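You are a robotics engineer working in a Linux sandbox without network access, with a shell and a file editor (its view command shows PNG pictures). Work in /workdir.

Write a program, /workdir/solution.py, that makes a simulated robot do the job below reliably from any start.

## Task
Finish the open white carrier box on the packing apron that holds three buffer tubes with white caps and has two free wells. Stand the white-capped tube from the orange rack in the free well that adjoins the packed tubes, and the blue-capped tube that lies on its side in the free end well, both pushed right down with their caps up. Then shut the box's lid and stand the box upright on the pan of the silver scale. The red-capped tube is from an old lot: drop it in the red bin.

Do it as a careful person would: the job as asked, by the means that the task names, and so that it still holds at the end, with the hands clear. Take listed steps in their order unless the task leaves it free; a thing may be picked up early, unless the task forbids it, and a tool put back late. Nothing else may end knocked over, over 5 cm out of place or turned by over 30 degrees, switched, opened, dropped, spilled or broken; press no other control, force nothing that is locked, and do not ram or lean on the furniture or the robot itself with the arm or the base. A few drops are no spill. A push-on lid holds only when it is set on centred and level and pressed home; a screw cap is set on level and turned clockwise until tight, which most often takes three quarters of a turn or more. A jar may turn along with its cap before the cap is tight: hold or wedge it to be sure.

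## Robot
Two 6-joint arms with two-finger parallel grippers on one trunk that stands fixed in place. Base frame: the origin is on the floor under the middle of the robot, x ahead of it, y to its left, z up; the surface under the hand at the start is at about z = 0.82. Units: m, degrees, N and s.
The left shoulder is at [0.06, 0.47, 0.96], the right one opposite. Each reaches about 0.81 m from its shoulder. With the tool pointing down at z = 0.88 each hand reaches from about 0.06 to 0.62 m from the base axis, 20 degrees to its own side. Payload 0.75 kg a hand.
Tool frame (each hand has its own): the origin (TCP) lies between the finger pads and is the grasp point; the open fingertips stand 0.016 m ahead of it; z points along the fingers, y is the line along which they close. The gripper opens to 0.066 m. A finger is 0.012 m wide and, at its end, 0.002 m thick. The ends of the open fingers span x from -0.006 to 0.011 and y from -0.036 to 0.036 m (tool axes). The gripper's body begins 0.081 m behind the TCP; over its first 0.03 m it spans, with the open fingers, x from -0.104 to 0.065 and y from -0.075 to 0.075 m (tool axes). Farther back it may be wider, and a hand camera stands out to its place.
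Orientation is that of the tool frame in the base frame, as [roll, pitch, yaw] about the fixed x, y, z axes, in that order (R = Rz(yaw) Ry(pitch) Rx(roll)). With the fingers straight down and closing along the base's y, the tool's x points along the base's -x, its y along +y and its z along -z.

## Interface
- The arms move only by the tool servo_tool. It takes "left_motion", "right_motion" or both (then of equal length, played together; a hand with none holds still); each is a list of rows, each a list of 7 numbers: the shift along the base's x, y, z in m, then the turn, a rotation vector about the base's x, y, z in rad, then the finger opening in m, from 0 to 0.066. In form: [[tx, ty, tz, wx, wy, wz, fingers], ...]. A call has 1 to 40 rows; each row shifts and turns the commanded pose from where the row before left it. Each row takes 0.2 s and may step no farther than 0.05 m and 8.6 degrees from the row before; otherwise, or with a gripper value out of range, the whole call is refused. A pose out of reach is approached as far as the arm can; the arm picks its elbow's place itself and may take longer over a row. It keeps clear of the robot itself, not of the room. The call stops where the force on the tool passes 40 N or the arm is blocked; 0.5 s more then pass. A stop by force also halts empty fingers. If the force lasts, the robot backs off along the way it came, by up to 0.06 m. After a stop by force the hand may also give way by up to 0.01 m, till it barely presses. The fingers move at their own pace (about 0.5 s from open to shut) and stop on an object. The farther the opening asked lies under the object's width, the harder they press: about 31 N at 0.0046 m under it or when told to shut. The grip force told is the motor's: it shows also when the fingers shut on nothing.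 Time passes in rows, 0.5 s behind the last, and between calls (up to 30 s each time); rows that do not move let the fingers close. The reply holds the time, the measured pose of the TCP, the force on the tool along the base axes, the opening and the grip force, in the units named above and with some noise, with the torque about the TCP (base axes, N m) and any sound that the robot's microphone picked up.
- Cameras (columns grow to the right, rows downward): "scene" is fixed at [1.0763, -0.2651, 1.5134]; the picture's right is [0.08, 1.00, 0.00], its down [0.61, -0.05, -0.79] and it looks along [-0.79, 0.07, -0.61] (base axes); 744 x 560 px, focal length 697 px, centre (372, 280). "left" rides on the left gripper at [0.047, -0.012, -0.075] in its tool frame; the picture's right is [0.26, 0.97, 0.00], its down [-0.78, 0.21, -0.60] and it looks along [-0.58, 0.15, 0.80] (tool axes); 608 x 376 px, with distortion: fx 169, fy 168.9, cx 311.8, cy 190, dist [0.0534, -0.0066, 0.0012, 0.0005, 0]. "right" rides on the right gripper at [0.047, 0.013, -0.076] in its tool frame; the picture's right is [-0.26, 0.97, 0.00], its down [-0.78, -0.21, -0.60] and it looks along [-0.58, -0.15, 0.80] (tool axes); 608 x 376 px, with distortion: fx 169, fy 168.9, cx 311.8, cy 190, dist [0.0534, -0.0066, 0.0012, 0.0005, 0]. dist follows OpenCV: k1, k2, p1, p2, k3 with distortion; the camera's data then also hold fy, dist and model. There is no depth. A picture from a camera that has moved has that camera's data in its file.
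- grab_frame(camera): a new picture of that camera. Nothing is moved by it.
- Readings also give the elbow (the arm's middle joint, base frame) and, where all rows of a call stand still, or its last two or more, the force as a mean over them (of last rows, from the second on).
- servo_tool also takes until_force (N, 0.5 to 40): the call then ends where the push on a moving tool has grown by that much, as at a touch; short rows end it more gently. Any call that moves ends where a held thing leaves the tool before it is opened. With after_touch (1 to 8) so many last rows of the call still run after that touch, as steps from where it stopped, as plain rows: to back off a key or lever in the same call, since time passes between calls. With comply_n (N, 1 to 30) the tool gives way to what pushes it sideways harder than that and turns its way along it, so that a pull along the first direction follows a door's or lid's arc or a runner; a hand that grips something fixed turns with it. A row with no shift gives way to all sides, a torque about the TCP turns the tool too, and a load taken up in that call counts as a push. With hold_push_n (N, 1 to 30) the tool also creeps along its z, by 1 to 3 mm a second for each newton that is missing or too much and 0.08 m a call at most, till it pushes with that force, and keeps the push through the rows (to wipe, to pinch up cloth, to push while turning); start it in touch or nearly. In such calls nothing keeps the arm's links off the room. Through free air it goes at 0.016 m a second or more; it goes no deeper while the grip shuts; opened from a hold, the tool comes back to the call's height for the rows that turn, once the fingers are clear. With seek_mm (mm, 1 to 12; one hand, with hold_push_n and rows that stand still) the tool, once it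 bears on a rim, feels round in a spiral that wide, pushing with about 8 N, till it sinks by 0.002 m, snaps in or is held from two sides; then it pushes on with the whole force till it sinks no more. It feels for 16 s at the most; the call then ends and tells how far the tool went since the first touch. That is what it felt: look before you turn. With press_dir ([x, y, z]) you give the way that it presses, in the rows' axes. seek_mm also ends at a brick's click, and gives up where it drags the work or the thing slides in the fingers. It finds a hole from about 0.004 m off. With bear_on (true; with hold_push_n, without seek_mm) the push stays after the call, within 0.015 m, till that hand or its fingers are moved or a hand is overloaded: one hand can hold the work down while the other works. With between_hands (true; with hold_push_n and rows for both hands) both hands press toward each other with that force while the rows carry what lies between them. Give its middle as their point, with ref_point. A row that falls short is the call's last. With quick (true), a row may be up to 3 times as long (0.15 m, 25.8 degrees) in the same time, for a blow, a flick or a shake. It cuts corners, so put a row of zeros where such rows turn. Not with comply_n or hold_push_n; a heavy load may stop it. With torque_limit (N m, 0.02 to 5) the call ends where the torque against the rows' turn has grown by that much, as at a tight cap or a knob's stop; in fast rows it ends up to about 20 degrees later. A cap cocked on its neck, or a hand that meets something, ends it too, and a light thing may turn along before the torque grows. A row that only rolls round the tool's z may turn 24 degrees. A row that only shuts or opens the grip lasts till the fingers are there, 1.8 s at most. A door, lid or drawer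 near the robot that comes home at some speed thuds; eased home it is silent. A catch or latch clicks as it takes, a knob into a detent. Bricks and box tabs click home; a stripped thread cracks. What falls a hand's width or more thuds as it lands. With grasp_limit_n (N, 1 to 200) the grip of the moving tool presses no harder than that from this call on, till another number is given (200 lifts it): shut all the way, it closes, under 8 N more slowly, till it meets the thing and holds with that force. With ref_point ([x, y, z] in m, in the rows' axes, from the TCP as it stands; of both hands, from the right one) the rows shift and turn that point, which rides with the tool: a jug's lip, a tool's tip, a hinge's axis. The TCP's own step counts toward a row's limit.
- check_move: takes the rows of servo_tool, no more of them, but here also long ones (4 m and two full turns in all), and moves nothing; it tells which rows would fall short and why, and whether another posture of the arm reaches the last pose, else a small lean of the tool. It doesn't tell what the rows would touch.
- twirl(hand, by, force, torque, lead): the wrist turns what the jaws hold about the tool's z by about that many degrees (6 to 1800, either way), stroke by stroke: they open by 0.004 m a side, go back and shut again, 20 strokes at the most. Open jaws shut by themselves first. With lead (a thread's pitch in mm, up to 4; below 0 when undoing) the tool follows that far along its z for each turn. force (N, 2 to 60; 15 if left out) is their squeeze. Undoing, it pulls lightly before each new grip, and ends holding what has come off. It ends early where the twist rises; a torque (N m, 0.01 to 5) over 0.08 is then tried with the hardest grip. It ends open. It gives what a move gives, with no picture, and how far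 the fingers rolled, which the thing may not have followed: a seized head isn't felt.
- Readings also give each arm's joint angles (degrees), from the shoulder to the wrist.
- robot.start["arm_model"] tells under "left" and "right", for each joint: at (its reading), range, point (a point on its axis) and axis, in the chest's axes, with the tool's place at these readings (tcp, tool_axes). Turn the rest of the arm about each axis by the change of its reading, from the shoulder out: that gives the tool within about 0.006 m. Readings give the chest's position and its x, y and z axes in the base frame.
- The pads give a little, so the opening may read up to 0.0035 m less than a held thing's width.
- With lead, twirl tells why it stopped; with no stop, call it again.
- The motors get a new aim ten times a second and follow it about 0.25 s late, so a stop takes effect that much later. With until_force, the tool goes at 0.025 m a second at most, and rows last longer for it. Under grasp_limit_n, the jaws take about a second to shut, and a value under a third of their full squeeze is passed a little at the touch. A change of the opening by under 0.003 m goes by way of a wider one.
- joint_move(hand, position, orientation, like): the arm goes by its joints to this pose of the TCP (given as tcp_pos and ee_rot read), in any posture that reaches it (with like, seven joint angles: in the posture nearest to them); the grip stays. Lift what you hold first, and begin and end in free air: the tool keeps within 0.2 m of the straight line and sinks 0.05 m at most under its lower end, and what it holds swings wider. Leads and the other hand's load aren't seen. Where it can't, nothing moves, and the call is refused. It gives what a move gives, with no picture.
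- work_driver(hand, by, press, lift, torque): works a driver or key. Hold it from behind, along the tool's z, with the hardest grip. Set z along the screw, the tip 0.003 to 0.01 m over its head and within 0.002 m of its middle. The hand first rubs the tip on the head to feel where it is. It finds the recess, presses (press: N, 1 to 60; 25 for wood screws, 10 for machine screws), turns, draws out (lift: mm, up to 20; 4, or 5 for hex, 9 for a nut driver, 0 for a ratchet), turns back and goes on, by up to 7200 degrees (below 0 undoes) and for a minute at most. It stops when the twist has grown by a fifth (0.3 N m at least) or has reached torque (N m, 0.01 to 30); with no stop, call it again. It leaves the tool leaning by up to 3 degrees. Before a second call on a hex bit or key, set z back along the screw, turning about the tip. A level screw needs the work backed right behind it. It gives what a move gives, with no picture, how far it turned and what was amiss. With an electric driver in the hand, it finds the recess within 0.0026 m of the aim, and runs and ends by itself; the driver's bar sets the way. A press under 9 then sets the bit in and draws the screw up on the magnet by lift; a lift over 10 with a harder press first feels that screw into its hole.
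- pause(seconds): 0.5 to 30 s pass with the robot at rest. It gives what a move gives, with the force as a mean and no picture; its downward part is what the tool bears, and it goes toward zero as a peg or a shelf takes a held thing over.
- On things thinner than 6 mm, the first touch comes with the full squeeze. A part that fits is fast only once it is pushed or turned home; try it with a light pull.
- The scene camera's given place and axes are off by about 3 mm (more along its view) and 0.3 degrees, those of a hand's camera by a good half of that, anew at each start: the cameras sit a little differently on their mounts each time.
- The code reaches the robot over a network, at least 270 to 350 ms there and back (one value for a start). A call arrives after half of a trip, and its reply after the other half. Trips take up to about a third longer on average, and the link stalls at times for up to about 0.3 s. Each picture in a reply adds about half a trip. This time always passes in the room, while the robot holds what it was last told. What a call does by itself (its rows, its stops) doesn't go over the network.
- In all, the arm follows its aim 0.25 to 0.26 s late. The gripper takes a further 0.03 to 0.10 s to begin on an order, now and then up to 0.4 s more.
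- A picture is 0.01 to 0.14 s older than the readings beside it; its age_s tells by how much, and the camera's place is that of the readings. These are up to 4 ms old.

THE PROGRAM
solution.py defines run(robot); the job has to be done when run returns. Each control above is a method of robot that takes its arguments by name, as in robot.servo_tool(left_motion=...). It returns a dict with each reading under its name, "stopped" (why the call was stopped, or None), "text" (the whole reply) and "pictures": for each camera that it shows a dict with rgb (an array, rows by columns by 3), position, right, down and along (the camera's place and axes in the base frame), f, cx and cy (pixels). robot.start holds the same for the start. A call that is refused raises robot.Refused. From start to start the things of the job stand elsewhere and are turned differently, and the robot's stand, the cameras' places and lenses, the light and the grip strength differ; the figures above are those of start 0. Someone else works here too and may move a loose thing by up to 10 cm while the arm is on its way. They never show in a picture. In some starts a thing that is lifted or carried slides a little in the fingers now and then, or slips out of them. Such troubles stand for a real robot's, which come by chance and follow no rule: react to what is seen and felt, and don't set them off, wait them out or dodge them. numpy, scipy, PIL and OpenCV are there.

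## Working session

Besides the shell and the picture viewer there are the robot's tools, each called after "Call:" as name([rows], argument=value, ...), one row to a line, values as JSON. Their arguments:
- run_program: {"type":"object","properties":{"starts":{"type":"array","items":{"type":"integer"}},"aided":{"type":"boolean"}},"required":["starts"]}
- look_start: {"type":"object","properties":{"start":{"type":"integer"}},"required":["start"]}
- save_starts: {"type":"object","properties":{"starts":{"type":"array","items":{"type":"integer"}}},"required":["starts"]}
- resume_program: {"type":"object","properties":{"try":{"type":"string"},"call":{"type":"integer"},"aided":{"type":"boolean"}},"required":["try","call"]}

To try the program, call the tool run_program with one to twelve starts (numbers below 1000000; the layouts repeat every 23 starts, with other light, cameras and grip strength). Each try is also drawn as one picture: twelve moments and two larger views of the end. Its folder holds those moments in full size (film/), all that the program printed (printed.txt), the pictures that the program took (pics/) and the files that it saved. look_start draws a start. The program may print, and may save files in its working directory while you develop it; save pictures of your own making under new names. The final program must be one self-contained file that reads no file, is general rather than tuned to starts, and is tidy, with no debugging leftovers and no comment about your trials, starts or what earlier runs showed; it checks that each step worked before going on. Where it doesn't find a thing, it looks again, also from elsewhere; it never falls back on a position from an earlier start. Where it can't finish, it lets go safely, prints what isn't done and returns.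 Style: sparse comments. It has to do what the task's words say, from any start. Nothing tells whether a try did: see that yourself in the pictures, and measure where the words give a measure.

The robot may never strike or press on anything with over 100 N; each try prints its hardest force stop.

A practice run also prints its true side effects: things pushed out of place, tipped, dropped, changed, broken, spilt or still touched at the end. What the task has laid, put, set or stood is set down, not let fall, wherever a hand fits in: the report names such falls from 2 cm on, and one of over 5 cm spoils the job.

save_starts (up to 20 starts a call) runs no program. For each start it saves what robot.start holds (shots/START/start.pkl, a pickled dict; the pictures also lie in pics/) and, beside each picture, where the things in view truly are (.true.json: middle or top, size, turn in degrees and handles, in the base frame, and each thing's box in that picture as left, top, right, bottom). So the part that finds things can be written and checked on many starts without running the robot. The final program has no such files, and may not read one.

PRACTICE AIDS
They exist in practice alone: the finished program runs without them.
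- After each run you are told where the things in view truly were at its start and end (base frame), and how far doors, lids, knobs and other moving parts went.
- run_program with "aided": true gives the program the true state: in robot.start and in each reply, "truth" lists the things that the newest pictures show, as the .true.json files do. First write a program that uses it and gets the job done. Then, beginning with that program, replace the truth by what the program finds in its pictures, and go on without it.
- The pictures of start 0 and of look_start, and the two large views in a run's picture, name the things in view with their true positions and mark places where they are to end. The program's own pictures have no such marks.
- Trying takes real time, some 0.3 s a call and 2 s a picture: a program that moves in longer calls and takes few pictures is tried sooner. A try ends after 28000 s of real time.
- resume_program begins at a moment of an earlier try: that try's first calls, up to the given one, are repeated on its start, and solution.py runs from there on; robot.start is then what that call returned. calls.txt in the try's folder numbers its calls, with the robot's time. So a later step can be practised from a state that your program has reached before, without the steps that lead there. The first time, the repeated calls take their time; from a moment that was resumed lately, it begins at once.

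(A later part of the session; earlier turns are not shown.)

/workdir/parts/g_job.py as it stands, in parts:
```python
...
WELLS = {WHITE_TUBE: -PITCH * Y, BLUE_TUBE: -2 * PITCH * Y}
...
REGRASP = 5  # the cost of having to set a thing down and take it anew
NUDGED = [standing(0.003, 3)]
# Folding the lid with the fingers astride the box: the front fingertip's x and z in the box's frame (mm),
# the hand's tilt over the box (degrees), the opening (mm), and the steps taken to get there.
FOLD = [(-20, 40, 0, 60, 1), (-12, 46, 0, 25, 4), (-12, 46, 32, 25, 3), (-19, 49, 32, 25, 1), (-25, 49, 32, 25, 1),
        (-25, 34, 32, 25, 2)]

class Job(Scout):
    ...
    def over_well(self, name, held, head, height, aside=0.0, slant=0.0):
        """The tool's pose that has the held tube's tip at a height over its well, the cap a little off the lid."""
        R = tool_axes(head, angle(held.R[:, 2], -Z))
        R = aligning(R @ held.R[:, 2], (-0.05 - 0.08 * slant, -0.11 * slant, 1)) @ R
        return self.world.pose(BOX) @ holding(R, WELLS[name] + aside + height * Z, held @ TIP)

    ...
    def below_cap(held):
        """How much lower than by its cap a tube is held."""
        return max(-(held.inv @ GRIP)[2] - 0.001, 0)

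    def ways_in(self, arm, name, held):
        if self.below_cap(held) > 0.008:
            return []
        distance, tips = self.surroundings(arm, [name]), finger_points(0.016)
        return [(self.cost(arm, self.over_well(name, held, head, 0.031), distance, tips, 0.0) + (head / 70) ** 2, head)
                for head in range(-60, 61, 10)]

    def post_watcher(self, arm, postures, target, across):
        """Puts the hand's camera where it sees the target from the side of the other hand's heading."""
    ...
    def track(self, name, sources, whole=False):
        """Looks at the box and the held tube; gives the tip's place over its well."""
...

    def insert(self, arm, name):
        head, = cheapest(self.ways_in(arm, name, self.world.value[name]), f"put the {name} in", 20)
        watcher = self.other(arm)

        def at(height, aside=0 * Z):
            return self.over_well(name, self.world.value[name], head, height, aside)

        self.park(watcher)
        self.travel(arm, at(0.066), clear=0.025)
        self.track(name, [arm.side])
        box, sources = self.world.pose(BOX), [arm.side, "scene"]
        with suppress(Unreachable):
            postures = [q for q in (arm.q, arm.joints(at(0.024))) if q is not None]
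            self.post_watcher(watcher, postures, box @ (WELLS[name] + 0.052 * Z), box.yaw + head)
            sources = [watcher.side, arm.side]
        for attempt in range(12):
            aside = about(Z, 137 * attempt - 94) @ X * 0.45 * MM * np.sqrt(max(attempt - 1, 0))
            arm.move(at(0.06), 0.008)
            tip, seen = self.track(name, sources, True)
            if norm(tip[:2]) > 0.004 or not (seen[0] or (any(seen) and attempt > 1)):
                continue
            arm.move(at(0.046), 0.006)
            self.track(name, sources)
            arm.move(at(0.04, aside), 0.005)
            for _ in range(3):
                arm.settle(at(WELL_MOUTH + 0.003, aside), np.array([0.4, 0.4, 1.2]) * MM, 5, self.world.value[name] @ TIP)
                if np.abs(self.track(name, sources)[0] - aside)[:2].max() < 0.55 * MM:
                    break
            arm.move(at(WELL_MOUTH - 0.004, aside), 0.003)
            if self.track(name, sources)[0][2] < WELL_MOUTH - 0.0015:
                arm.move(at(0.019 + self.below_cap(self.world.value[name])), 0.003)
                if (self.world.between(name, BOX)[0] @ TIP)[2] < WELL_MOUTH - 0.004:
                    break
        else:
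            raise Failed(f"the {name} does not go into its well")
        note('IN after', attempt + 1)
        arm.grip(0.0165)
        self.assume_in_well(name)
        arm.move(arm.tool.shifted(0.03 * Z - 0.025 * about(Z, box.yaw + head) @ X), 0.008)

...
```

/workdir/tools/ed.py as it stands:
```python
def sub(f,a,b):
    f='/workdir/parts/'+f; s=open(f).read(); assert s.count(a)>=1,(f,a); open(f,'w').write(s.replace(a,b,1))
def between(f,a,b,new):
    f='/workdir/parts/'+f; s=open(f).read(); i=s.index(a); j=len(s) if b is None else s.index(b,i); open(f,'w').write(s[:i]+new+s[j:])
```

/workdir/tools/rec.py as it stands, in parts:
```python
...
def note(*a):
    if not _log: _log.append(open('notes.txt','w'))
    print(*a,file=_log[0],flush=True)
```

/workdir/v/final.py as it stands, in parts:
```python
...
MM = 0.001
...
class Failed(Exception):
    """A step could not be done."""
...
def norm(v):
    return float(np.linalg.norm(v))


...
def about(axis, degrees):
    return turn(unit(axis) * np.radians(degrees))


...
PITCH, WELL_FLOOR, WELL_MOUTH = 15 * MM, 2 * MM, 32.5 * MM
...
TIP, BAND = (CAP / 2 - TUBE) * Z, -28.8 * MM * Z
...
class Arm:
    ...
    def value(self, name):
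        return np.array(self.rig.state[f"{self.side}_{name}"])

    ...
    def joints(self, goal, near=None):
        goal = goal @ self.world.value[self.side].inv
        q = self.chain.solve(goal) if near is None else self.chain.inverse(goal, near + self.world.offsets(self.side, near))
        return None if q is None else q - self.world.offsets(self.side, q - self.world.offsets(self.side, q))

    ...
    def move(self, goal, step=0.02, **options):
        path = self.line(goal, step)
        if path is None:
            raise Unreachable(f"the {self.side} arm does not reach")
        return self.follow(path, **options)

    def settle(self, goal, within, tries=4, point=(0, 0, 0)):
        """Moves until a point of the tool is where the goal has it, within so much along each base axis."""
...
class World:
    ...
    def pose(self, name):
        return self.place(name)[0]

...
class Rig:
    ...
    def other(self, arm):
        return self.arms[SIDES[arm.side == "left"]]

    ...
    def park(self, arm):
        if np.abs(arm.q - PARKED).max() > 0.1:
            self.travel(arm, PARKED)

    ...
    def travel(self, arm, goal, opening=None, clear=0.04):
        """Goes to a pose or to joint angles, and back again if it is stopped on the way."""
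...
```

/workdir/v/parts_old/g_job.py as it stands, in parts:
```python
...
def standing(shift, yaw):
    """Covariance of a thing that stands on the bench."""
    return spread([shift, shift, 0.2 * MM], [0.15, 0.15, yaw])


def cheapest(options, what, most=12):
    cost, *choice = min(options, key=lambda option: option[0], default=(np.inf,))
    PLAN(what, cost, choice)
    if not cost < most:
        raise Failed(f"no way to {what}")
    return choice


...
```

```bash
cd /workdir && cat parts/f_find.py; cat tools/final.py; grep TRIAL runs/027*/notes.txt
```

```text
# ---------------------------------------------------------------- finding things

UPRIGHT, LYING = Pose(BENCH * Z), Pose((BENCH + CAP_R) * Z, tool_axes(0, 92))
# How a thing rests and how well its level is known; a spot on it, the cue (channel, size, contrast) that marks the
# spot and the radius at which the cue has faded; from how far and how steeply to look; the merit that proves a find.
Sign = namedtuple("Sign", "rest level spot cue radius far steep proof")
SIGNS = {RACK: Sign(UPRIGHT, 0.2 * MM, RACK_TOP * Z, (ORANGE, 151, 0.3), None, 0.19, 88, 0.33),
         SCALE: Sign(UPRIGHT, 0.2 * MM, np.array([-58, -45, 20]) * MM, (GREY, 25, -0.25), 0.0155, 0.24, 88, 0.4),
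         BIN: Sign(UPRIGHT, 0.2 * MM, 0.035 * Z, (RED, 201, 0.4), None, 0.26, 88, 0.34),
         BOX: Sign(UPRIGHT, 0.2 * MM, 0.049 * Z, (GREY, 25, 0.2), None, 0.16, 88, 0.38),
         SPARE: Sign(UPRIGHT.shifted(0.006 * Z), 0.5 * MM, FEET[3], (GREY, 61, -0.5), None, 0.2, 88, 0.34),
         WHITE_TUBE: Sign(LYING, 0.3 * MM, 0 * Z, None, None, 0.15, 88, 0.42),
         BLUE_TUBE: Sign(LYING, 0.3 * MM, 0 * Z, (BLUE, 25, 0.12), 0.018, 0.15, 88, 0.36),
         RED_TUBE: Sign(LYING.shifted(0.002 * Z), 2 * MM, 0 * Z, (RED, 25, 0.16), 0.018, 0.15, 88, 0.26)}
SHUT_BOX = Sign(UPRIGHT, 0.2 * MM, 0.025 * Z, None, None, 0.16, 40, 0.42)
APRON = np.array([[0.235, -0.62], [0.72, 0.62]])
LOOKOUTS = [np.array([x, y, BENCH]) for x in (0.35, 0.55) for y in (0, 0.22, -0.22, 0.42, -0.42)]


def standing(shift, yaw):
    """Covariance of a thing that stands on the bench."""
    return spread([shift, shift, 0.2 * MM], [0.15, 0.15, yaw])


class Scout(Rig):
    def __init__(self, robot):
        super().__init__(robot)
        self.packed, self.last = 3, {}

    def sign(self, name):
        return SHUT_BOX if name == BOX and self.lid <= 45 else SIGNS[name]

    def bare_shape(self, name):
        if name in CAPS:
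            return tube_shape(CAPS[name])
        return {BOX: box_shape(min(self.packed, 4), self.lid), SPARE: spare_shape, RACK: rack_shape,
                SCALE: scale_shape, BIN: bin_shape}[name]

    def shape(self, name):
        """A thing's shape, less what the box, the packed caps or the rack hide of a tube."""
        if name not in CAPS:
            return self.bare_shape(name)
        outline, plates, sunk = tube_shape(CAPS[name], self.world.pose(name).R[2, 2] > 0.8), [], None
        if self.world.knows(BOX):
            box = self.world.between(BOX, name)[0]
            caps = (np.array([-CAP_R, BOX_Y, 0.047]), 2 * CAP_R * X, (0.5 * MM - self.packed * PITCH - 0.002) * Y)
            plates = [(box @ corner, box.R @ u, box.R @ v) for corner, u, v in box_plates(self.lid) + [caps]]
        if self.world.knows(RACK):
            tube = self.world.between(name, RACK)[0]
            sunk = tube if (np.abs(tube.p[:2]) < (RACK_X, RACK_Y)).all() else None

        def shape(eye):
            rows = clear_of_plates(outline(eye), eye, plates)
            return rows[(sunk @ rows[:, :3])[:, 2] > RACK_TOP] if sunk else rows

        return shape

    def in_sight(self, view, name, share=0.6):
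        pose, view.pose = self.world.pose(name), self.world.pose(view.camera)
        rows = self.shape(name)(pose.inv @ view.pose.p)
        return len(in_picture(view, pose, rows)[0]) > share * len(rows)

    def see(self, view, name, least=0.39, wider=()):
        return self.observe(view, name, self.shape(name), least, wider)

    def see_together(self, views, name, loose):
        """Learns from views that must agree on whether a thing has moved, and where to."""
        before, outcomes = self.world.saved(), []
        for moved, order in ((0, views), (1, views), (1, views[::-1])):
            self.world.restore(before)
            self.world.blur(name, moved * loose)
            merit = sum(self.see(view, name) for view in order)
            outcomes.append((merit - 0.04 * moved, self.world.saved()))
        merit, after = max(outcomes, key=lambda outcome: outcome[0])
        note('  together', np.round([o[0] for o in outcomes], 2))
        self.world.restore(after)
        return merit > 0

    def survey(self, source, but=None, picture=None):
        """Takes a picture and learns from the larger things in it where the camera truly is."""
        view = self.look(source, picture)
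        for name in (RACK, SCALE, BOX):
            if name != but and self.world.knows(name) and self.in_sight(view, name):
                self.see(view, name)
        view.pose = self.world.pose(view.camera)
        return view

    def eyeing(self, arm, target, far, head, dip, roll=0):
        """The tool's pose that shows a target just clear of the fingertips."""
        camera, sight = self.world.value[arm.camera].p, about(Z, head) @ about(Y, dip) @ X
        R = tool_axes(head, 98 - dip, roll)
        return holding(aligning(R @ unit([-0.16, -10 * camera[1], 1]), sight) @ R, target - far * sight, camera)

    def peer(self, target, far, but=None, depth=np.inf, opening=OPEN, steep=88, facing=0):
        """Looks down on a place with the free hand that gets there best."""
        options = []
        for arm in (arm for arm in self.arms.values() if not arm.load):
            swing, distance = wrap(heading(target - arm.chain.shoulder) - facing), self.surroundings(arm, depth=depth)
            for share, dip in product((0, 0.25, 0.5, 1), (88, 75, 62, 50, 35)):
                goal = self.eyeing(arm, target, far, facing + share * swing, dip)
                cost = ((steep - dip) / 30) ** 2 + (share * swing / steep) ** 2 + norm(goal.p - arm.tool.p)
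                options.append((cost + self.cost(arm, goal, distance, finger_points(opening), 0.02), arm, goal))
        arm, goal = cheapest(options, "look there")
        self.park(self.other(arm))
        self.travel(arm, goal, opening)
        return self.survey(arm.side, but)

    def lookouts(self, name, last, scene):
        """Views that may show a thing: the scene camera's, then the hands', beginning where the thing was last."""
        if name != BOX:
            if scene:
                yield scene
            self.park_both()
            yield self.survey("scene")
        targets = LOOKOUTS if last is None else sorted([last, *LOOKOUTS], key=lambda target: norm(target - last))
        for target in targets[:2 if name == SPARE else None]:
            with suppress(Unreachable):
                yield self.peer(target, 0.28, depth=np.inf if target is last else NEAR_SIDE, opening=0.01,
                                steep=self.sign(name).steep)

    def candidates(self, view, name, near=None, within=0.05):
        """Fits of a thing on the apron, best first: where its cue shows, and with or without it right at a place."""
        sign, free = self.sign(name), view.free.copy()
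        for other in (RACK, BIN, BOX, SPARE) + (SCALE,) * (name == SPARE):
            if self.world.knows(other):
                corners = self.world.pose(other) @ np.vstack([block_points(*block) for block in BLOCKS[other]])
                if (view.pose.inv @ corners)[:, 2].min() > 0.02:
                    cover(free, view.project(corners), 0, 4)
        rows, columns = 2 * np.array(np.nonzero(free[::2, ::2]))
        pixels = np.c_[columns, rows].astype(float)
        places = view.onto(pixels, (sign.rest @ sign.spot)[2])
        keep = ((places[:, :2] > APRON[0]) & (places[:, :2] < APRON[1])).all(1)
        keep &= np.linalg.norm(places - view.pose.p, axis=1) < view.f[0] / 350
        if sign.cue:
            keep &= view.patches(*sign.cue)[rows, columns]
        if sign.radius and keep.any():
            channel, _, contrast = sign.cue
            keep[keep] = view.contrast(places[keep], sign.radius, channel, np.sign(contrast)) > 0.7 * abs(contrast)
        if near is not None:
            apart = np.linalg.norm(places[:, :2] - near[:2], axis=1)
            keep = (keep & (apart < within)) | (apart < 0.012)
        fits = hunt(view, self.bare_shape(name), sign.rest, sign.spot, pixels[keep])
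        for found in fits:
            found.merit += self.further_merit(view, name, found.pose)
        HUNT(self, view, name, sorted(fits, key=lambda found: -found.merit))
        return sorted(fits, key=lambda found: -found.merit)

    def further_merit(self, view, name, pose):
        """What else speaks for a find: the box's three caps, the spare box's white in its black fixture,
        a cap's colour, that a white tube's edges end with it."""
        def values(channel, points):
            return sample(view.channels[channel], view.project(pose @ points))

        def score(shape, at):
            return fit(shape, [view], at, spread(0.4 * MM, 0.5), reaches=(2, 1.5)).score

        if name == BOX and self.lid > 45:
            return 0.4 * (score(lambda eye: np.vstack(cap_rings(3)), pose) - 0.6)
        if name == SPARE:
            card = segment((0, -0.03, 0.03), (0, 0.03, 0.03))[:, :3] + BOX_X * X * np.sign((pose.inv @ view.pose.p)[0])
            return 0.4 * min(np.median(values(GREY, card)) - np.median(values(GREY, FEET)) - 0.6, 0.15)
        if name not in CAPS:
            return 0.0
        line = np.outer(np.arange(-0.052, 0.013, 0.002), Z)
        red = (name != RED_TUBE) * 1.5 * np.clip(np.sort(values(RED, line))[-2] - 0.08, 0, 0.2)
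        if name != WHITE_TUBE:
            own = view.contrast(pose @ np.outer((-0.002, 0, 0.002), Z), 0.018, CAPS[name], rank=6).min()
            return min(1.5 * (own - 0.15), 0.15) - red
        if self.world.knows(BLUE_TUBE) and norm(pose @ (TIP / 2) - self.world.pose(BLUE_TUBE) @ (TIP / 2)) < 0.02:
            return -1.0
        beyond = max(score(tube_shape(), pose.shifted(way * pose.R[:, 2])) for way in (-0.05, 0.05))
        return -red - max(beyond - 0.27, 0)

    def adopt(self, view, name, found):
        """Puts a thing into the world where a hunt found it."""
        sign, axis = SIGNS[name], 2 if name in CAPS else 0
        R = about(Z, heading(found.pose.R[:, axis]) - heading(sign.rest.R[:, axis])) @ sign.rest.R
        pose = Pose((*found.pose.p[:2], sign.rest.p[2]), R)
        self.world.put(name, pose, level_spread(pose, [0.03, 0.03, sign.level], [0.2, 0.2, 10]))
        self.observe(view, name, self.shape(name), -1, begin=found.pose)

    def find(self, name, scene=None):
        """Hunts for a thing in one view after another, and has a close look at what may be it."""
        sign, last, doubted = self.sign(name), self.last.get(name), []
        for view in self.lookouts(name, last, scene):
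            for found in self.candidates(view, name, None if sign.cue else last, 0.17)[:2]:
                spot = found.pose @ sign.spot
                again = any(norm(spot - other) < 0.025 for other in doubted)
                if found.merit > sign.proof + (0.1 if name in (RACK, SCALE, BIN, SPARE) else 0.2 if again else np.inf):
                    return self.adopt(view, name, found)
                if again or found.merit < 0.7 * sign.proof:
                    continue
                doubted.append(spot)
                trusted = name in (RACK, RED_TUBE) or (last is not None and norm(spot - last) < 0.14)
                with suppress(Unreachable):
                    close = self.peer(found.pose @ np.mean(BLOCKS[name][0], 0), sign.far, depth=np.inf if trusted else NEAR_SIDE,
                                      steep=sign.steep)
                    for better in self.candidates(close, name, spot)[:1]:
                        if better.merit > sign.proof:
                            return self.adopt(close, name, better)
        raise Missing(f"the {name} is nowhere to be seen")

    def find_in_rack(self, name):
        """Looks for the hole from which a pale tube stands out."""
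        view = self.peer(self.world.pose(RACK) @ (0.03 * Z), 0.19, RACK)
        if not self.see(view, RACK, 0.36, [standing(0.01, 6)]):
            raise Lost(RACK)
        view.pose, rack = self.world.pose(view.camera), self.world.pose(RACK)
        tint = sample(view.channels[ORANGE], view.project(rack @ (RACK_HOLES[:, None] + np.outer((0, 0.004, 0.008, 0.014), Z))))
        pale = (np.median(tint) - tint.max(1)) / np.median(tint)
        note('holes', pale.round(2), np.median(tint))
        if pale.max() > 0.3:
            place = Pose(RACK_HOLES[pale.argmax()] * (1, 1, 0) + 0.003 * Z - TIP)
            self.world.put(name, place, spread([0.7 * MM, 0.7 * MM, 0.3 * MM], [1, 1, 0.1]), RACK)
            self.see(view, name, 0.3)
        else:
            self.last[name] = rack.p

    def lose(self, name):
        """Forgets where a thing is, but for where to begin looking."""
        place = np.r_[self.world.pose(name).p[:2], BENCH]
        self.world.forget(name)
        if name == RACK and self.world.parent.get(WHITE_TUBE) == RACK:
            self.world.forget(WHITE_TUBE)
        self.last[name] = place
        if name == WHITE_TUBE and norm(place - self.world.pose(RACK).p) < 0.1:
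            del self.last[name]

    def need(self, *names):
        for name in names:
            if name == WHITE_TUBE and not self.world.knows(name) and name not in self.last:
                self.need(RACK)
                self.find_in_rack(name)
            if name == WHITE_TUBE and not self.world.knows(name):
                with suppress(Missing):
                    self.need(BLUE_TUBE)  # in glare it would pass for the white one
            if not self.world.knows(name):
                self.find(name)

    def look_round(self):
        pictures = self.robot.start["pictures"]
        for arm in self.arms.values():
            self.calibrate(arm, self.look(arm.side, pictures[arm.side]))
        scene = self.look("scene", pictures["scene"])
        for name in (RACK, BIN, SCALE, SPARE, BOX):
            with suppress(Failed):
                self.find(name, scene)
"""Builds the program without development hooks."""
import glob,re,sys,ast
src=''.join(open(f).read() for f in sorted(glob.glob('/workdir/parts/*.py')))
src=re.sub(r'(?m)^ *(note|TRACE|MISS|PLAN|STOP|ROUTE|HUNT)\(.*\n','',src)
src=src.replace('RECORD(robot)','robot').replace(', goal, swing, dip, roll, far))',', goal))')
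ast.parse(src)
assert not re.search(r'\b(note|TRACE|MISS|PLAN|STOP|ROUTE|HUNT|RECORD|TRUTH|STATE|fmt)\b',src)
open(sys.argv[1] if len(sys.argv)>1 else '/workdir/solution.py','w').write(src)
print(len(src.splitlines()),'lines; longest',max(map(len,src.splitlines())))
TRIAL whit 0 [-0.1 -0.3 36.8] [1.9 1.1 34.0] [-1.4 -3.1 27.5] [-0.9 -1.5 25.8] [0.1 1.0 26.1] IN box [-0.7 -2.6 -0.0 0.0 -0.1 -0.4] ([0.399, 0.127, 0.845], 0, -90.0)
TRIAL whit 1 [0.2 -0.1 37.4] [2.4 2.2 34.1] [-1.2 -1.1 29.4] [-2.0 -1.6 25.0] [-0.8 -0.2 25.3] IN box [-1.0 -1.3 -0.0 0.0 -0.0 -0.6] ([0.399, 0.127, 0.845], 0, -90.0)
TRIAL whit 2 [-0.1 -1.3 35.5] [2.4 2.3 34.2] [0.2 -0.3 31.9] [0.4 -0.1 26.2] [0.4 0.3 26.4] IN box [0.1 -0.1 -0.0 0.0 -0.0 0.3] ([0.4, 0.127, 0.845], 0, -89.0)
TRIAL whit 3 [1.0 0.8 38.1] [3.3 2.2 34.3] [1.3 1.3 33.6] [1.6 1.6 33.7] [2.3 1.3 34.2] stuck box [0.2 0.4 -0.1 -0.0 -0.1 -0.1] ([0.402, 0.129, 0.845], 0, -87.0)
TRIAL whit 4 [0.3 1.4 38.3] [3.0 3.5 36.3] [0.9 1.7 35.7] [1.1 2.1 35.5] [1.8 1.7 35.0] stuck box [-0.1 0.1 0.1 -0.0 -0.1 -0.1] ([0.401, 0.129, 0.845], 0, -87.0)
TRIAL whit 5 [-0.7 0.3 36.5] [1.0 3.0 34.7] [-0.9 0.6 28.8] [-2.5 0.5 25.7] [-0.5 0.3 25.9] IN box [-1.1 0.2 0.0 0.0 -0.0 -1.4] ([0.4, 0.129, 0.845], 0, -89.0)
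TRIAL whit 6 [-1.1 -0.2 36.8] [1.1 1.4 34.0] [-2.6 -1.4 27.9] [-1.9 -1.2 26.6] [0.5 -0.2 26.8] IN box [-1.8 -0.8 0.0 0.0 -0.0 -1.5] ([0.398, 0.128, 0.845], 0, -90.0)
TRIAL whit 7 [-1.0 -1.2 35.1] [0.2 0.3 32.2] [-3.0 -1.9 28.9] [-1.9 -0.5 26.5] [0.4 1.0 26.5] IN box [-1.5 -1.3 0.0 -0.0 0.0 -1.6] ([0.396, 0.127, 0.845], 0, -92.0)
TRIAL whit 8 [-0.1 -0.7 37.0] [1.9 1.1 34.2] [-1.2 -2.5 27.9] [-0.8 -3.0 25.0] [0.2 -1.2 25.3] IN box [-0.6 -1.7 -0.0 0.0 -0.0 -0.8] ([0.396, 0.125, 0.845], 0, -93.0)
TRIAL whit 9 [0.9 -1.7 35.8] [2.4 0.6 33.8] [-0.9 -2.3 28.9] [0.3 -1.6 25.9] [0.6 0.7 26.4] IN box [-0.0 -2.0 -0.0 0.0 -0.0 0.4] ([0.396, 0.122, 0.845], 0, -92.0)
TRIAL whit 10 [2.1 0.2 38.2] [4.0 1.4 34.6] [2.7 -0.7 34.1] [1.8 0.8 33.8] [2.3 0.9 34.3] stuck box [-0.2 0.1 -0.0 0.0 -0.0 -0.1] ([0.397, 0.123, 0.845], 0, -91.0)
TRIAL whit 11 [1.2 1.5 37.9] [3.9 3.1 34.2] [1.6 1.7 34.0] [1.6 2.9 34.3] [2.5 2.6 34.9] stuck box [-0.2 0.2 -0.1 -0.0 -0.1 -0.1] ([0.397, 0.123, 0.845], 0, -90.0)
TRIAL whit 12 [-0.6 1.4 36.3] [1.8 3.5 34.5] [0.1 2.2 34.0] [-0.2 3.3 33.9] [1.3 2.4 34.6] stuck box [-1.1 1.3 -0.1 0.0 -0.1 -0.4] ([0.395, 0.124, 0.845], 0, -91.0)
TRIAL whit 13 [-2.1 1.4 37.0] [0.7 3.4 35.8] [-2.0 -0.6 28.8] [-2.9 2.1 26.2] [-0.5 0.7 26.5] IN box [-1.5 1.3 -0.0 -0.0 0.0 -2.7] ([0.394, 0.125, 0.845], 0, -93.0)
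TRIAL whit 14 [-1.8 0.2 36.5] [-0.1 2.0 35.6] [-2.4 -1.4 29.2] [-2.7 0.4 26.8] [-0.9 0.2 27.0] IN box [-1.0 0.3 -0.0 -0.0 -0.0 -1.7] ([0.393, 0.127, 0.845], 0, -95.0)
TRIAL whit 15 [-1.6 -0.7 37.8] [0.8 2.3 35.4] [-1.7 -2.0 27.8] [-2.0 -0.7 25.4] [-0.5 0.0 25.3] IN box [-1.0 -0.5 0.0 0.0 -0.0 -1.5] ([0.393, 0.127, 0.845], 0, -96.0)
TRIAL whit 16 [-0.2 -1.7 36.8] [2.4 0.6 34.2] [-0.9 -2.5 29.6] [-0.5 -1.8 26.8] [-0.1 0.5 27.0] IN box [-0.4 -1.9 0.0 -0.0 -0.0 -0.3] ([0.394, 0.126, 0.845], 0, -95.0)
TRIAL whit 17 [1.0 -1.4 37.3] [3.9 0.9 34.4] [1.6 -0.4 33.8] [1.5 0.6 33.8] [2.2 0.2 34.1] stuck box [0.0 0.2 -0.0 -0.0 -0.0 0.1] ([0.394, 0.127, 0.845], 0, -94.0)
TRIAL whit 18 [-0.1 -0.3 36.4] [2.7 0.9 34.0] [-2.0 -1.1 28.2] [-1.1 -0.5 26.3] [0.4 0.6 26.5] IN box [-1.2 -0.7 0.0 -0.0 0.0 -1.2] ([0.393, 0.126, 0.845], 0, -95.0)
TRIAL whit 19 [-0.8 -1.6 33.8] [1.2 0.8 30.1] [-1.9 -0.8 28.8] [-1.5 0.2 26.7] [0.3 0.5 26.9] IN box [-1.3 -0.1 -0.0 0.0 -0.1 -1.6] ([0.393, 0.126, 0.845], 0, -96.0)
TRIAL blue 0 [-0.0 -0.0 37.1] [1.3 0.8 33.0] [-0.4 -1.0 31.5] [0.3 -1.5 27.8] [-0.1 -0.4 27.6] IN box [-0.0 -0.4 0.1 0.1 -0.0 0.1] ([0.393, 0.125, 0.845], 0, -96.0)
TRIAL blue 1 [-0.4 0.1 37.8] [1.7 1.8 33.0] [-0.8 -1.1 31.0] [-0.4 -1.2 27.4] [-0.9 0.2 27.4] IN box [-0.1 -0.6 0.0 0.1 -0.0 0.1] ([0.393, 0.124, 0.845], 0, -96.0)
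TRIAL blue 2 [-0.1 -0.4 36.0] [1.8 0.4 30.1] [-0.1 0.1 31.0] [0.2 -1.4 25.1] [-0.4 -0.7 25.3] IN box [0.2 -0.2 -0.0 0.1 -0.0 0.1] ([0.394, 0.124, 0.845], 0, -95.0)
TRIAL blue 3 [0.5 0.5 36.2] [2.0 2.8 35.6] [0.6 1.2 36.1] [1.8 1.9 35.3] [0.3 0.6 36.2] stuck box [1.6 1.9 -0.2 0.3 0.1 1.1] ([0.395, 0.127, 0.845], 1, -95.0)
TRIAL blue 4 [0.0 1.3 38.2] [1.8 2.6 34.1] [-1.2 2.9 34.4] [0.3 3.8 33.9] [0.6 2.6 34.0] stuck box [0.0 1.3 0.0 0.0 -0.1 -0.6] ([0.396, 0.128, 0.845], 0, -95.0)
TRIAL blue 5 [-1.0 0.6 36.4] [0.5 2.8 33.9] [-2.0 0.2 30.7] [-1.1 0.2 26.6] [-0.5 0.2 26.6] IN box [-0.1 0.0 0.0 -0.0 -0.0 -0.3] ([0.396, 0.128, 0.845], 0, -96.0)
TRIAL blue 6 [-1.4 0.2 35.0] [-0.1 1.5 33.1] [-1.6 -1.2 30.1] [-0.9 -0.7 25.8] [0.0 0.6 25.7] IN box [-0.6 -1.0 0.1 -0.0 -0.0 -0.9] ([0.395, 0.128, 0.845], 0, -96.0)
TRIAL blue 7 [-1.1 -0.9 38.4] [0.7 0.2 30.2] [-1.2 -1.3 30.0] [-1.2 -0.9 26.3] [-0.9 -0.1 26.1] IN box [-0.1 -0.3 0.1 0.1 -0.1 -0.1] ([0.395, 0.127, 0.845], 0, -96.0)
TRIAL blue 8 [0.1 -1.4 37.4] [1.4 0.1 33.4] [-0.7 -2.3 30.3] [0.7 -1.8 27.5] [0.8 1.1 27.4] IN box [0.0 -2.6 0.1 0.0 -0.1 -0.2] ([0.395, 0.125, 0.845], 0, -96.0)
TRIAL blue 9 [0.4 -1.0 37.8] [1.9 0.8 33.2] [-0.7 -0.4 31.0] [0.5 -1.1 27.5] [0.6 0.0 27.4] IN box [-0.2 -0.6 0.1 0.0 -0.1 0.1] ([0.396, 0.124, 0.845], 0, -95.0)
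TRIAL blue 10 [1.6 -0.2 36.7] [3.2 1.1 33.9] [1.0 -0.1 33.8] [2.4 0.4 33.5] [1.6 0.9 33.4] stuck box [0.4 -0.2 0.0 0.1 0.1 0.0] ([0.397, 0.123, 0.845], 1, -95.0)
TRIAL blue 11 [1.2 0.3 36.2] [2.5 3.5 32.7] [1.4 0.3 32.4] [2.5 1.4 32.7] [1.6 0.9 33.6] stuck box [1.2 1.0 -0.1 -0.0 0.1 -0.1] ([0.399, 0.125, 0.845], 0, -95.0)
TRIAL blue 12 [-0.4 1.3 36.7] [1.5 4.4 33.8] [-0.7 0.2 28.9] [0.1 1.1 27.8] [0.2 0.3 27.6] IN box [0.2 0.5 -0.0 -0.0 -0.1 -0.1] ([0.4, 0.126, 0.845], 0, -95.0)
TRIAL blue 13 [-0.8 0.4 36.8] [0.7 2.4 32.7] [-1.6 -0.7 30.5] [-1.2 0.8 27.6] [-0.7 1.0 28.2] IN box [-0.2 0.2 -0.0 -0.0 -0.1 -0.3] ([0.4, 0.128, 0.845], 0, -95.0)
TRIAL blue 14 [-2.0 -0.0 38.5] [-0.4 1.4 31.4] [-3.6 -1.1 29.9] [-2.4 -0.5 26.7] [0.2 1.0 26.7] IN box [-1.5 -1.6 0.1 -0.0 -0.0 -1.8] ([0.398, 0.127, 0.845], 0, -97.0)
TRIAL blue 15 [-1.2 -0.9 38.1] [0.2 -0.1 31.6] [-1.3 -1.8 31.5] [-1.4 -0.0 29.0] [-1.0 0.8 28.9] IN box [-0.2 -0.5 0.1 0.0 -0.0 -0.1] ([0.398, 0.128, 0.845], 0, -97.0)
TRIAL blue 16 [0.0 -2.2 37.6] [1.5 -1.0 30.0] [-0.9 -1.8 30.4] [0.3 -2.2 27.8] [0.1 -0.8 28.2] IN box [0.0 -0.5 0.1 0.0 -0.1 0.1] ([0.399, 0.128, 0.845], 0, -97.0)
TRIAL blue 17 [1.2 -1.4 36.6] [2.9 0.7 34.3] [1.2 -2.3 34.3] [2.9 -0.6 33.9] [2.5 -0.3 33.7] stuck box [0.3 -0.1 -0.0 0.1 0.1 -0.3] ([0.4, 0.127, 0.845], 1, -96.0)
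TRIAL blue 18 [-0.5 -0.4 37.8] [1.0 0.7 30.7] [-1.0 -1.1 29.4] [-0.4 -0.2 26.9] [-0.0 0.3 26.7] IN box [-0.2 -0.2 0.1 -0.0 -0.1 -0.2] ([0.4, 0.127, 0.845], 0, -97.0)
TRIAL blue 19 [-0.3 -0.3 37.2] [1.5 0.5 30.1] [-0.8 -1.0 27.8] [0.1 -1.7 26.0] [0.3 -0.7 25.7] IN box [-0.1 -0.5 0.2 0.0 -0.0 -0.0] ([0.4, 0.127, 0.845], 0, -96.0)
```

```bash
cd /workdir && cp -r parts v/parts_027 && cat tools/ed.py tools/s.sh && python - <<'E'
import sys; sys.path.insert(0,'tools')
from ed import *
f='parts/g_job.py'
sub(f,'''NUDGED = [standing(0.003, 3)]
''','''NUDGED = [standing(0.003, 3)]
# A slanted tube dips a side of its tip into the well and slides home: the tip's offset along the well's diagonal
# and its height over the mouth (mm), and the share of the slant that is left.
ENTRY = [(0.6, -1.5, 1), (-1.6, -3, 0.7), (-0.3, -5, 0)]
''')
between(f,'    def insert(self, arm, name):',"        note('IN after'",'''    def insert(self, arm, name):
        head, = cheapest(self.ways_in(arm, name, self.world.value[name]), f"put the {name} in", 20)
        watcher, diagonal = self.other(arm), (X + Y) * MM

        def at(height, aside=0 * Z, slant=1.0):
            return self.over_well(name, self.world.value[name], head, height, aside, slant)

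        self.park(watcher)
        self.travel(arm, at(0.066), clear=0.025)
        self.track(name, [arm.side])
        box, sources = self.world.pose(BOX), [arm.side, "scene"]
        with suppress(Unreachable):
            postures = [q for q in (arm.q, arm.joints(at(0.024, slant=0))) if q is not None]
            self.post_watcher(watcher, postures, box @ (WELLS[name] + 0.052 * Z), box.yaw + head)
            sources = [watcher.side, arm.side]
        for attempt in range(12):
            offset = about(Z, 137 * attempt - 49) @ X * 0.5 * MM * np.sqrt(max(attempt - 1, 0))
            arm.move(at(0.06), 0.008)
            tip, seen = self.track(name, sources, True)
            if norm(tip[:2]) > 0.004 or not (seen[0] or (any(seen) and attempt > 1)):
                continue
            aim = offset + ENTRY[0][0] * diagonal
            arm.move(at(0.046, aim), 0.006)
            self.track(name, sources)
            arm.move(at(0.041, aim), 0.005)
            for _ in range(3):
                arm.settle(at(WELL_MOUTH + 0.0045, aim), np.array([0.4, 0.4, 1.2]) * MM, 4, self.world.value[name] @ TIP)
                if np.abs(self.track(name, sources)[0] - aim)[:2].max() < 0.55 * MM:
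                    break
            for aside, height, slant in ENTRY:
                arm.move(at(WELL_MOUTH + height * MM, offset + aside * diagonal, slant), 0.0015, free=False)
            if self.track(name, sources)[0][2] < WELL_MOUTH - 0.0015:
                arm.move(at(0.019 + self.below_cap(self.world.value[name]), slant=0), 0.003)
                if (self.world.between(name, BOX)[0] @ TIP)[2] < WELL_MOUTH - 0.004:
                    break
        else:
            raise Failed(f"the {name} does not go into its well")
''')
E
sed -n '/def insert/,/def assume/p' parts/g_job.py; ./build.sh exp0.py
```

```text
def sub(f,a,b):
    f='/workdir/parts/'+f; s=open(f).read(); assert s.count(a)>=1,(f,a); open(f,'w').write(s.replace(a,b,1))
def between(f,a,b,new):
    f='/workdir/parts/'+f; s=open(f).read(); i=s.index(a); j=len(s) if b is None else s.index(b,i); open(f,'w').write(s[:i]+new+s[j:])
#!/bin/bash
# one-line-per-event summary of runs
for d in runs/$1*; do echo "== ${d#runs/}: $(grep -a "TROUBLE\|FAILED\|STOPPED\|^IN \|SEATED\|^LID\|pressed\|^held" $d/notes.txt | sed 's/ \[(.*//; s/^held \[[^]]*\] \(..\).*/h\1/; s/^pressed \[[^ ]* [^ ]* \([^]]*\)\].*/p\1/; s/IN after /in/; s/SEATED /S/; s/IN BIN \([0-9]*\).*/bin\1/' | cut -c1-90 | paste -sd';')"; done
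    def insert(self, arm, name):
        head, = cheapest(self.ways_in(arm, name, self.world.value[name]), f"put the {name} in", 20)
        watcher = self.other(arm)

        def at(height, aside=0 * Z):
            return self.over_well(name, self.world.value[name], head, height, aside)

        self.park(watcher)
        self.travel(arm, at(0.066), clear=0.025)
        self.track(name, [arm.side])
        box, sources = self.world.pose(BOX), [arm.side, "scene"]
        with suppress(Unreachable):
            postures = [q for q in (arm.q, arm.joints(at(0.024))) if q is not None]
            self.post_watcher(watcher, postures, box @ (WELLS[name] + 0.052 * Z), box.yaw + head)
            sources = [watcher.side, arm.side]
        for attempt in range(12):
            aside = about(Z, 137 * attempt - 94) @ X * 0.45 * MM * np.sqrt(max(attempt - 1, 0))
            arm.move(at(0.06), 0.008)
            tip, seen = self.track(name, sources, True)
            if norm(tip[:2]) > 0.004 or not (seen[0] or (any(seen) and attempt > 1)):
                continue
            arm.move(at(0.046), 0.006)
            self.track(name, sources)
            arm.move(at(0.04, aside), 0.005)
            for _ in range(3):
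                arm.settle(at(WELL_MOUTH + 0.003, aside), np.array([0.4, 0.4, 1.2]) * MM, 5, self.world.value[name] @ TIP)
                if np.abs(self.track(name, sources)[0] - aside)[:2].max() < 0.55 * MM:
                    break
            arm.move(at(WELL_MOUTH - 0.004, aside), 0.003)
            if self.track(name, sources)[0][2] < WELL_MOUTH - 0.0015:
                arm.move(at(0.019 + self.below_cap(self.world.value[name])), 0.003)
                if (self.world.between(name, BOX)[0] @ TIP)[2] < WELL_MOUTH - 0.004:
                    break
        else:
            raise Failed(f"the {name} does not go into its well")
        note('IN after', attempt + 1)
        arm.grip(0.0165)
        self.assume_in_well(name)
        arm.move(arm.tool.shifted(0.03 * Z - 0.025 * about(Z, box.yaw + head) @ X), 0.008)

    def assume_in_well(self, name):Traceback (most recent call last):
  File "<stdin>", line 4, in <module>
  File "/workdir/tools/ed.py", line 2, in sub
    f='/workdir/parts/'+f; s=open(f).read(); assert s.count(a)>=1,(f,a); open(f,'w').write(s.replace(a,b,1))
                             ~~~~^^^
FileNotFoundError: [Errno 2] No such file or directory: '/workdir/parts/parts/g_job.py'
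```

```bash
cd /workdir && python - <<'E'
import sys; sys.path.insert(0,'tools')
from ed import *
f='g_job.py'
sub(f,'''NUDGED = [standing(0.003, 3)]
''','''NUDGED = [standing(0.003, 3)]
# A slanted tube dips a side of its tip into the well and slides home: the tip's offset along the well's diagonal
# and its height over the mouth (mm), and the share of the slant that is left.
ENTRY = [(0.6, -1.5, 1), (-1.6, -3, 0.7), (-0.3, -5, 0)]
''')
between(f,'    def insert(self, arm, name):',"        note('IN after'",'''    def insert(self, arm, name):
        head, = cheapest(self.ways_in(arm, name, self.world.value[name]), f"put the {name} in", 20)
        watcher, diagonal = self.other(arm), (X + Y) * MM

        def at(height, aside=0 * Z, slant=1.0):
            return self.over_well(name, self.world.value[name], head, height, aside, slant)

        self.park(watcher)
        self.travel(arm, at(0.066), clear=0.025)
        self.track(name, [arm.side])
        box, sources = self.world.pose(BOX), [arm.side, "scene"]
        with suppress(Unreachable):
            postures = [q for q in (arm.q, arm.joints(at(0.024, slant=0))) if q is not None]
            self.post_watcher(watcher, postures, box @ (WELLS[name] + 0.052 * Z), box.yaw + head)
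            sources = [watcher.side, arm.side]
        for attempt in range(12):
            offset = about(Z, 137 * attempt - 49) @ X * 0.5 * MM * np.sqrt(max(attempt - 1, 0))
            arm.move(at(0.06), 0.008)
            tip, seen = self.track(name, sources, True)
            if norm(tip[:2]) > 0.004 or not (seen[0] or (any(seen) and attempt > 1)):
                continue
            aim = offset + ENTRY[0][0] * diagonal
            arm.move(at(0.046, aim), 0.006)
            self.track(name, sources)
            arm.move(at(0.041, aim), 0.005)
            for _ in range(3):
                arm.settle(at(WELL_MOUTH + 0.0045, aim), np.array([0.4, 0.4, 1.2]) * MM, 4, self.world.value[name] @ TIP)
                if np.abs(self.track(name, sources)[0] - aim)[:2].max() < 0.55 * MM:
                    break
            for aside, height, slant in ENTRY:
                arm.move(at(WELL_MOUTH + height * MM, offset + aside * diagonal, slant), 0.0015, free=False)
            if self.track(name, sources)[0][2] < WELL_MOUTH - 0.0015:
                arm.move(at(0.019 + self.below_cap(self.world.value[name]), slant=0), 0.003)
                if (self.world.between(name, BOX)[0] @ TIP)[2] < WELL_MOUTH - 0.004:
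                    break
        else:
            raise Failed(f"the {name} does not go into its well")
''')
E
./build.sh exp0.py; grep -n "over_well" parts/*.py
```

```text
parts/g_job.py:98:    def over_well(self, name, held, head, height, aside=0.0, slant=0.0):
parts/g_job.py:113:        return [(self.cost(arm, self.over_well(name, held, head, 0.031), distance, tips, 0.0) + (head / 70) ** 2, head)
parts/g_job.py:146:            return self.over_well(name, self.world.value[name], head, height, aside, slant)
```

```bash
cd /workdir && python - <<'E'
import sys; sys.path.insert(0,'tools')
from ed import *
f='g_job.py'
sub(f,'''        return [(self.cost(arm, self.over_well(name, held, head, 0.031), distance, tips, 0.0) + (head / 70) ** 2, head)
                for head in range(-60, 61, 10)]
''','''
        def cost(head):
            return max(self.cost(arm, self.over_well(name, held, head, 0.031, slant=slant), distance, tips, 0.0) for slant in (0, 1))

        return [(cost(head) + (head / 70) ** 2, head) for head in range(-60, 61, 10)]
''')
E
./build.sh exp0.py
```

```text
(no output)
```

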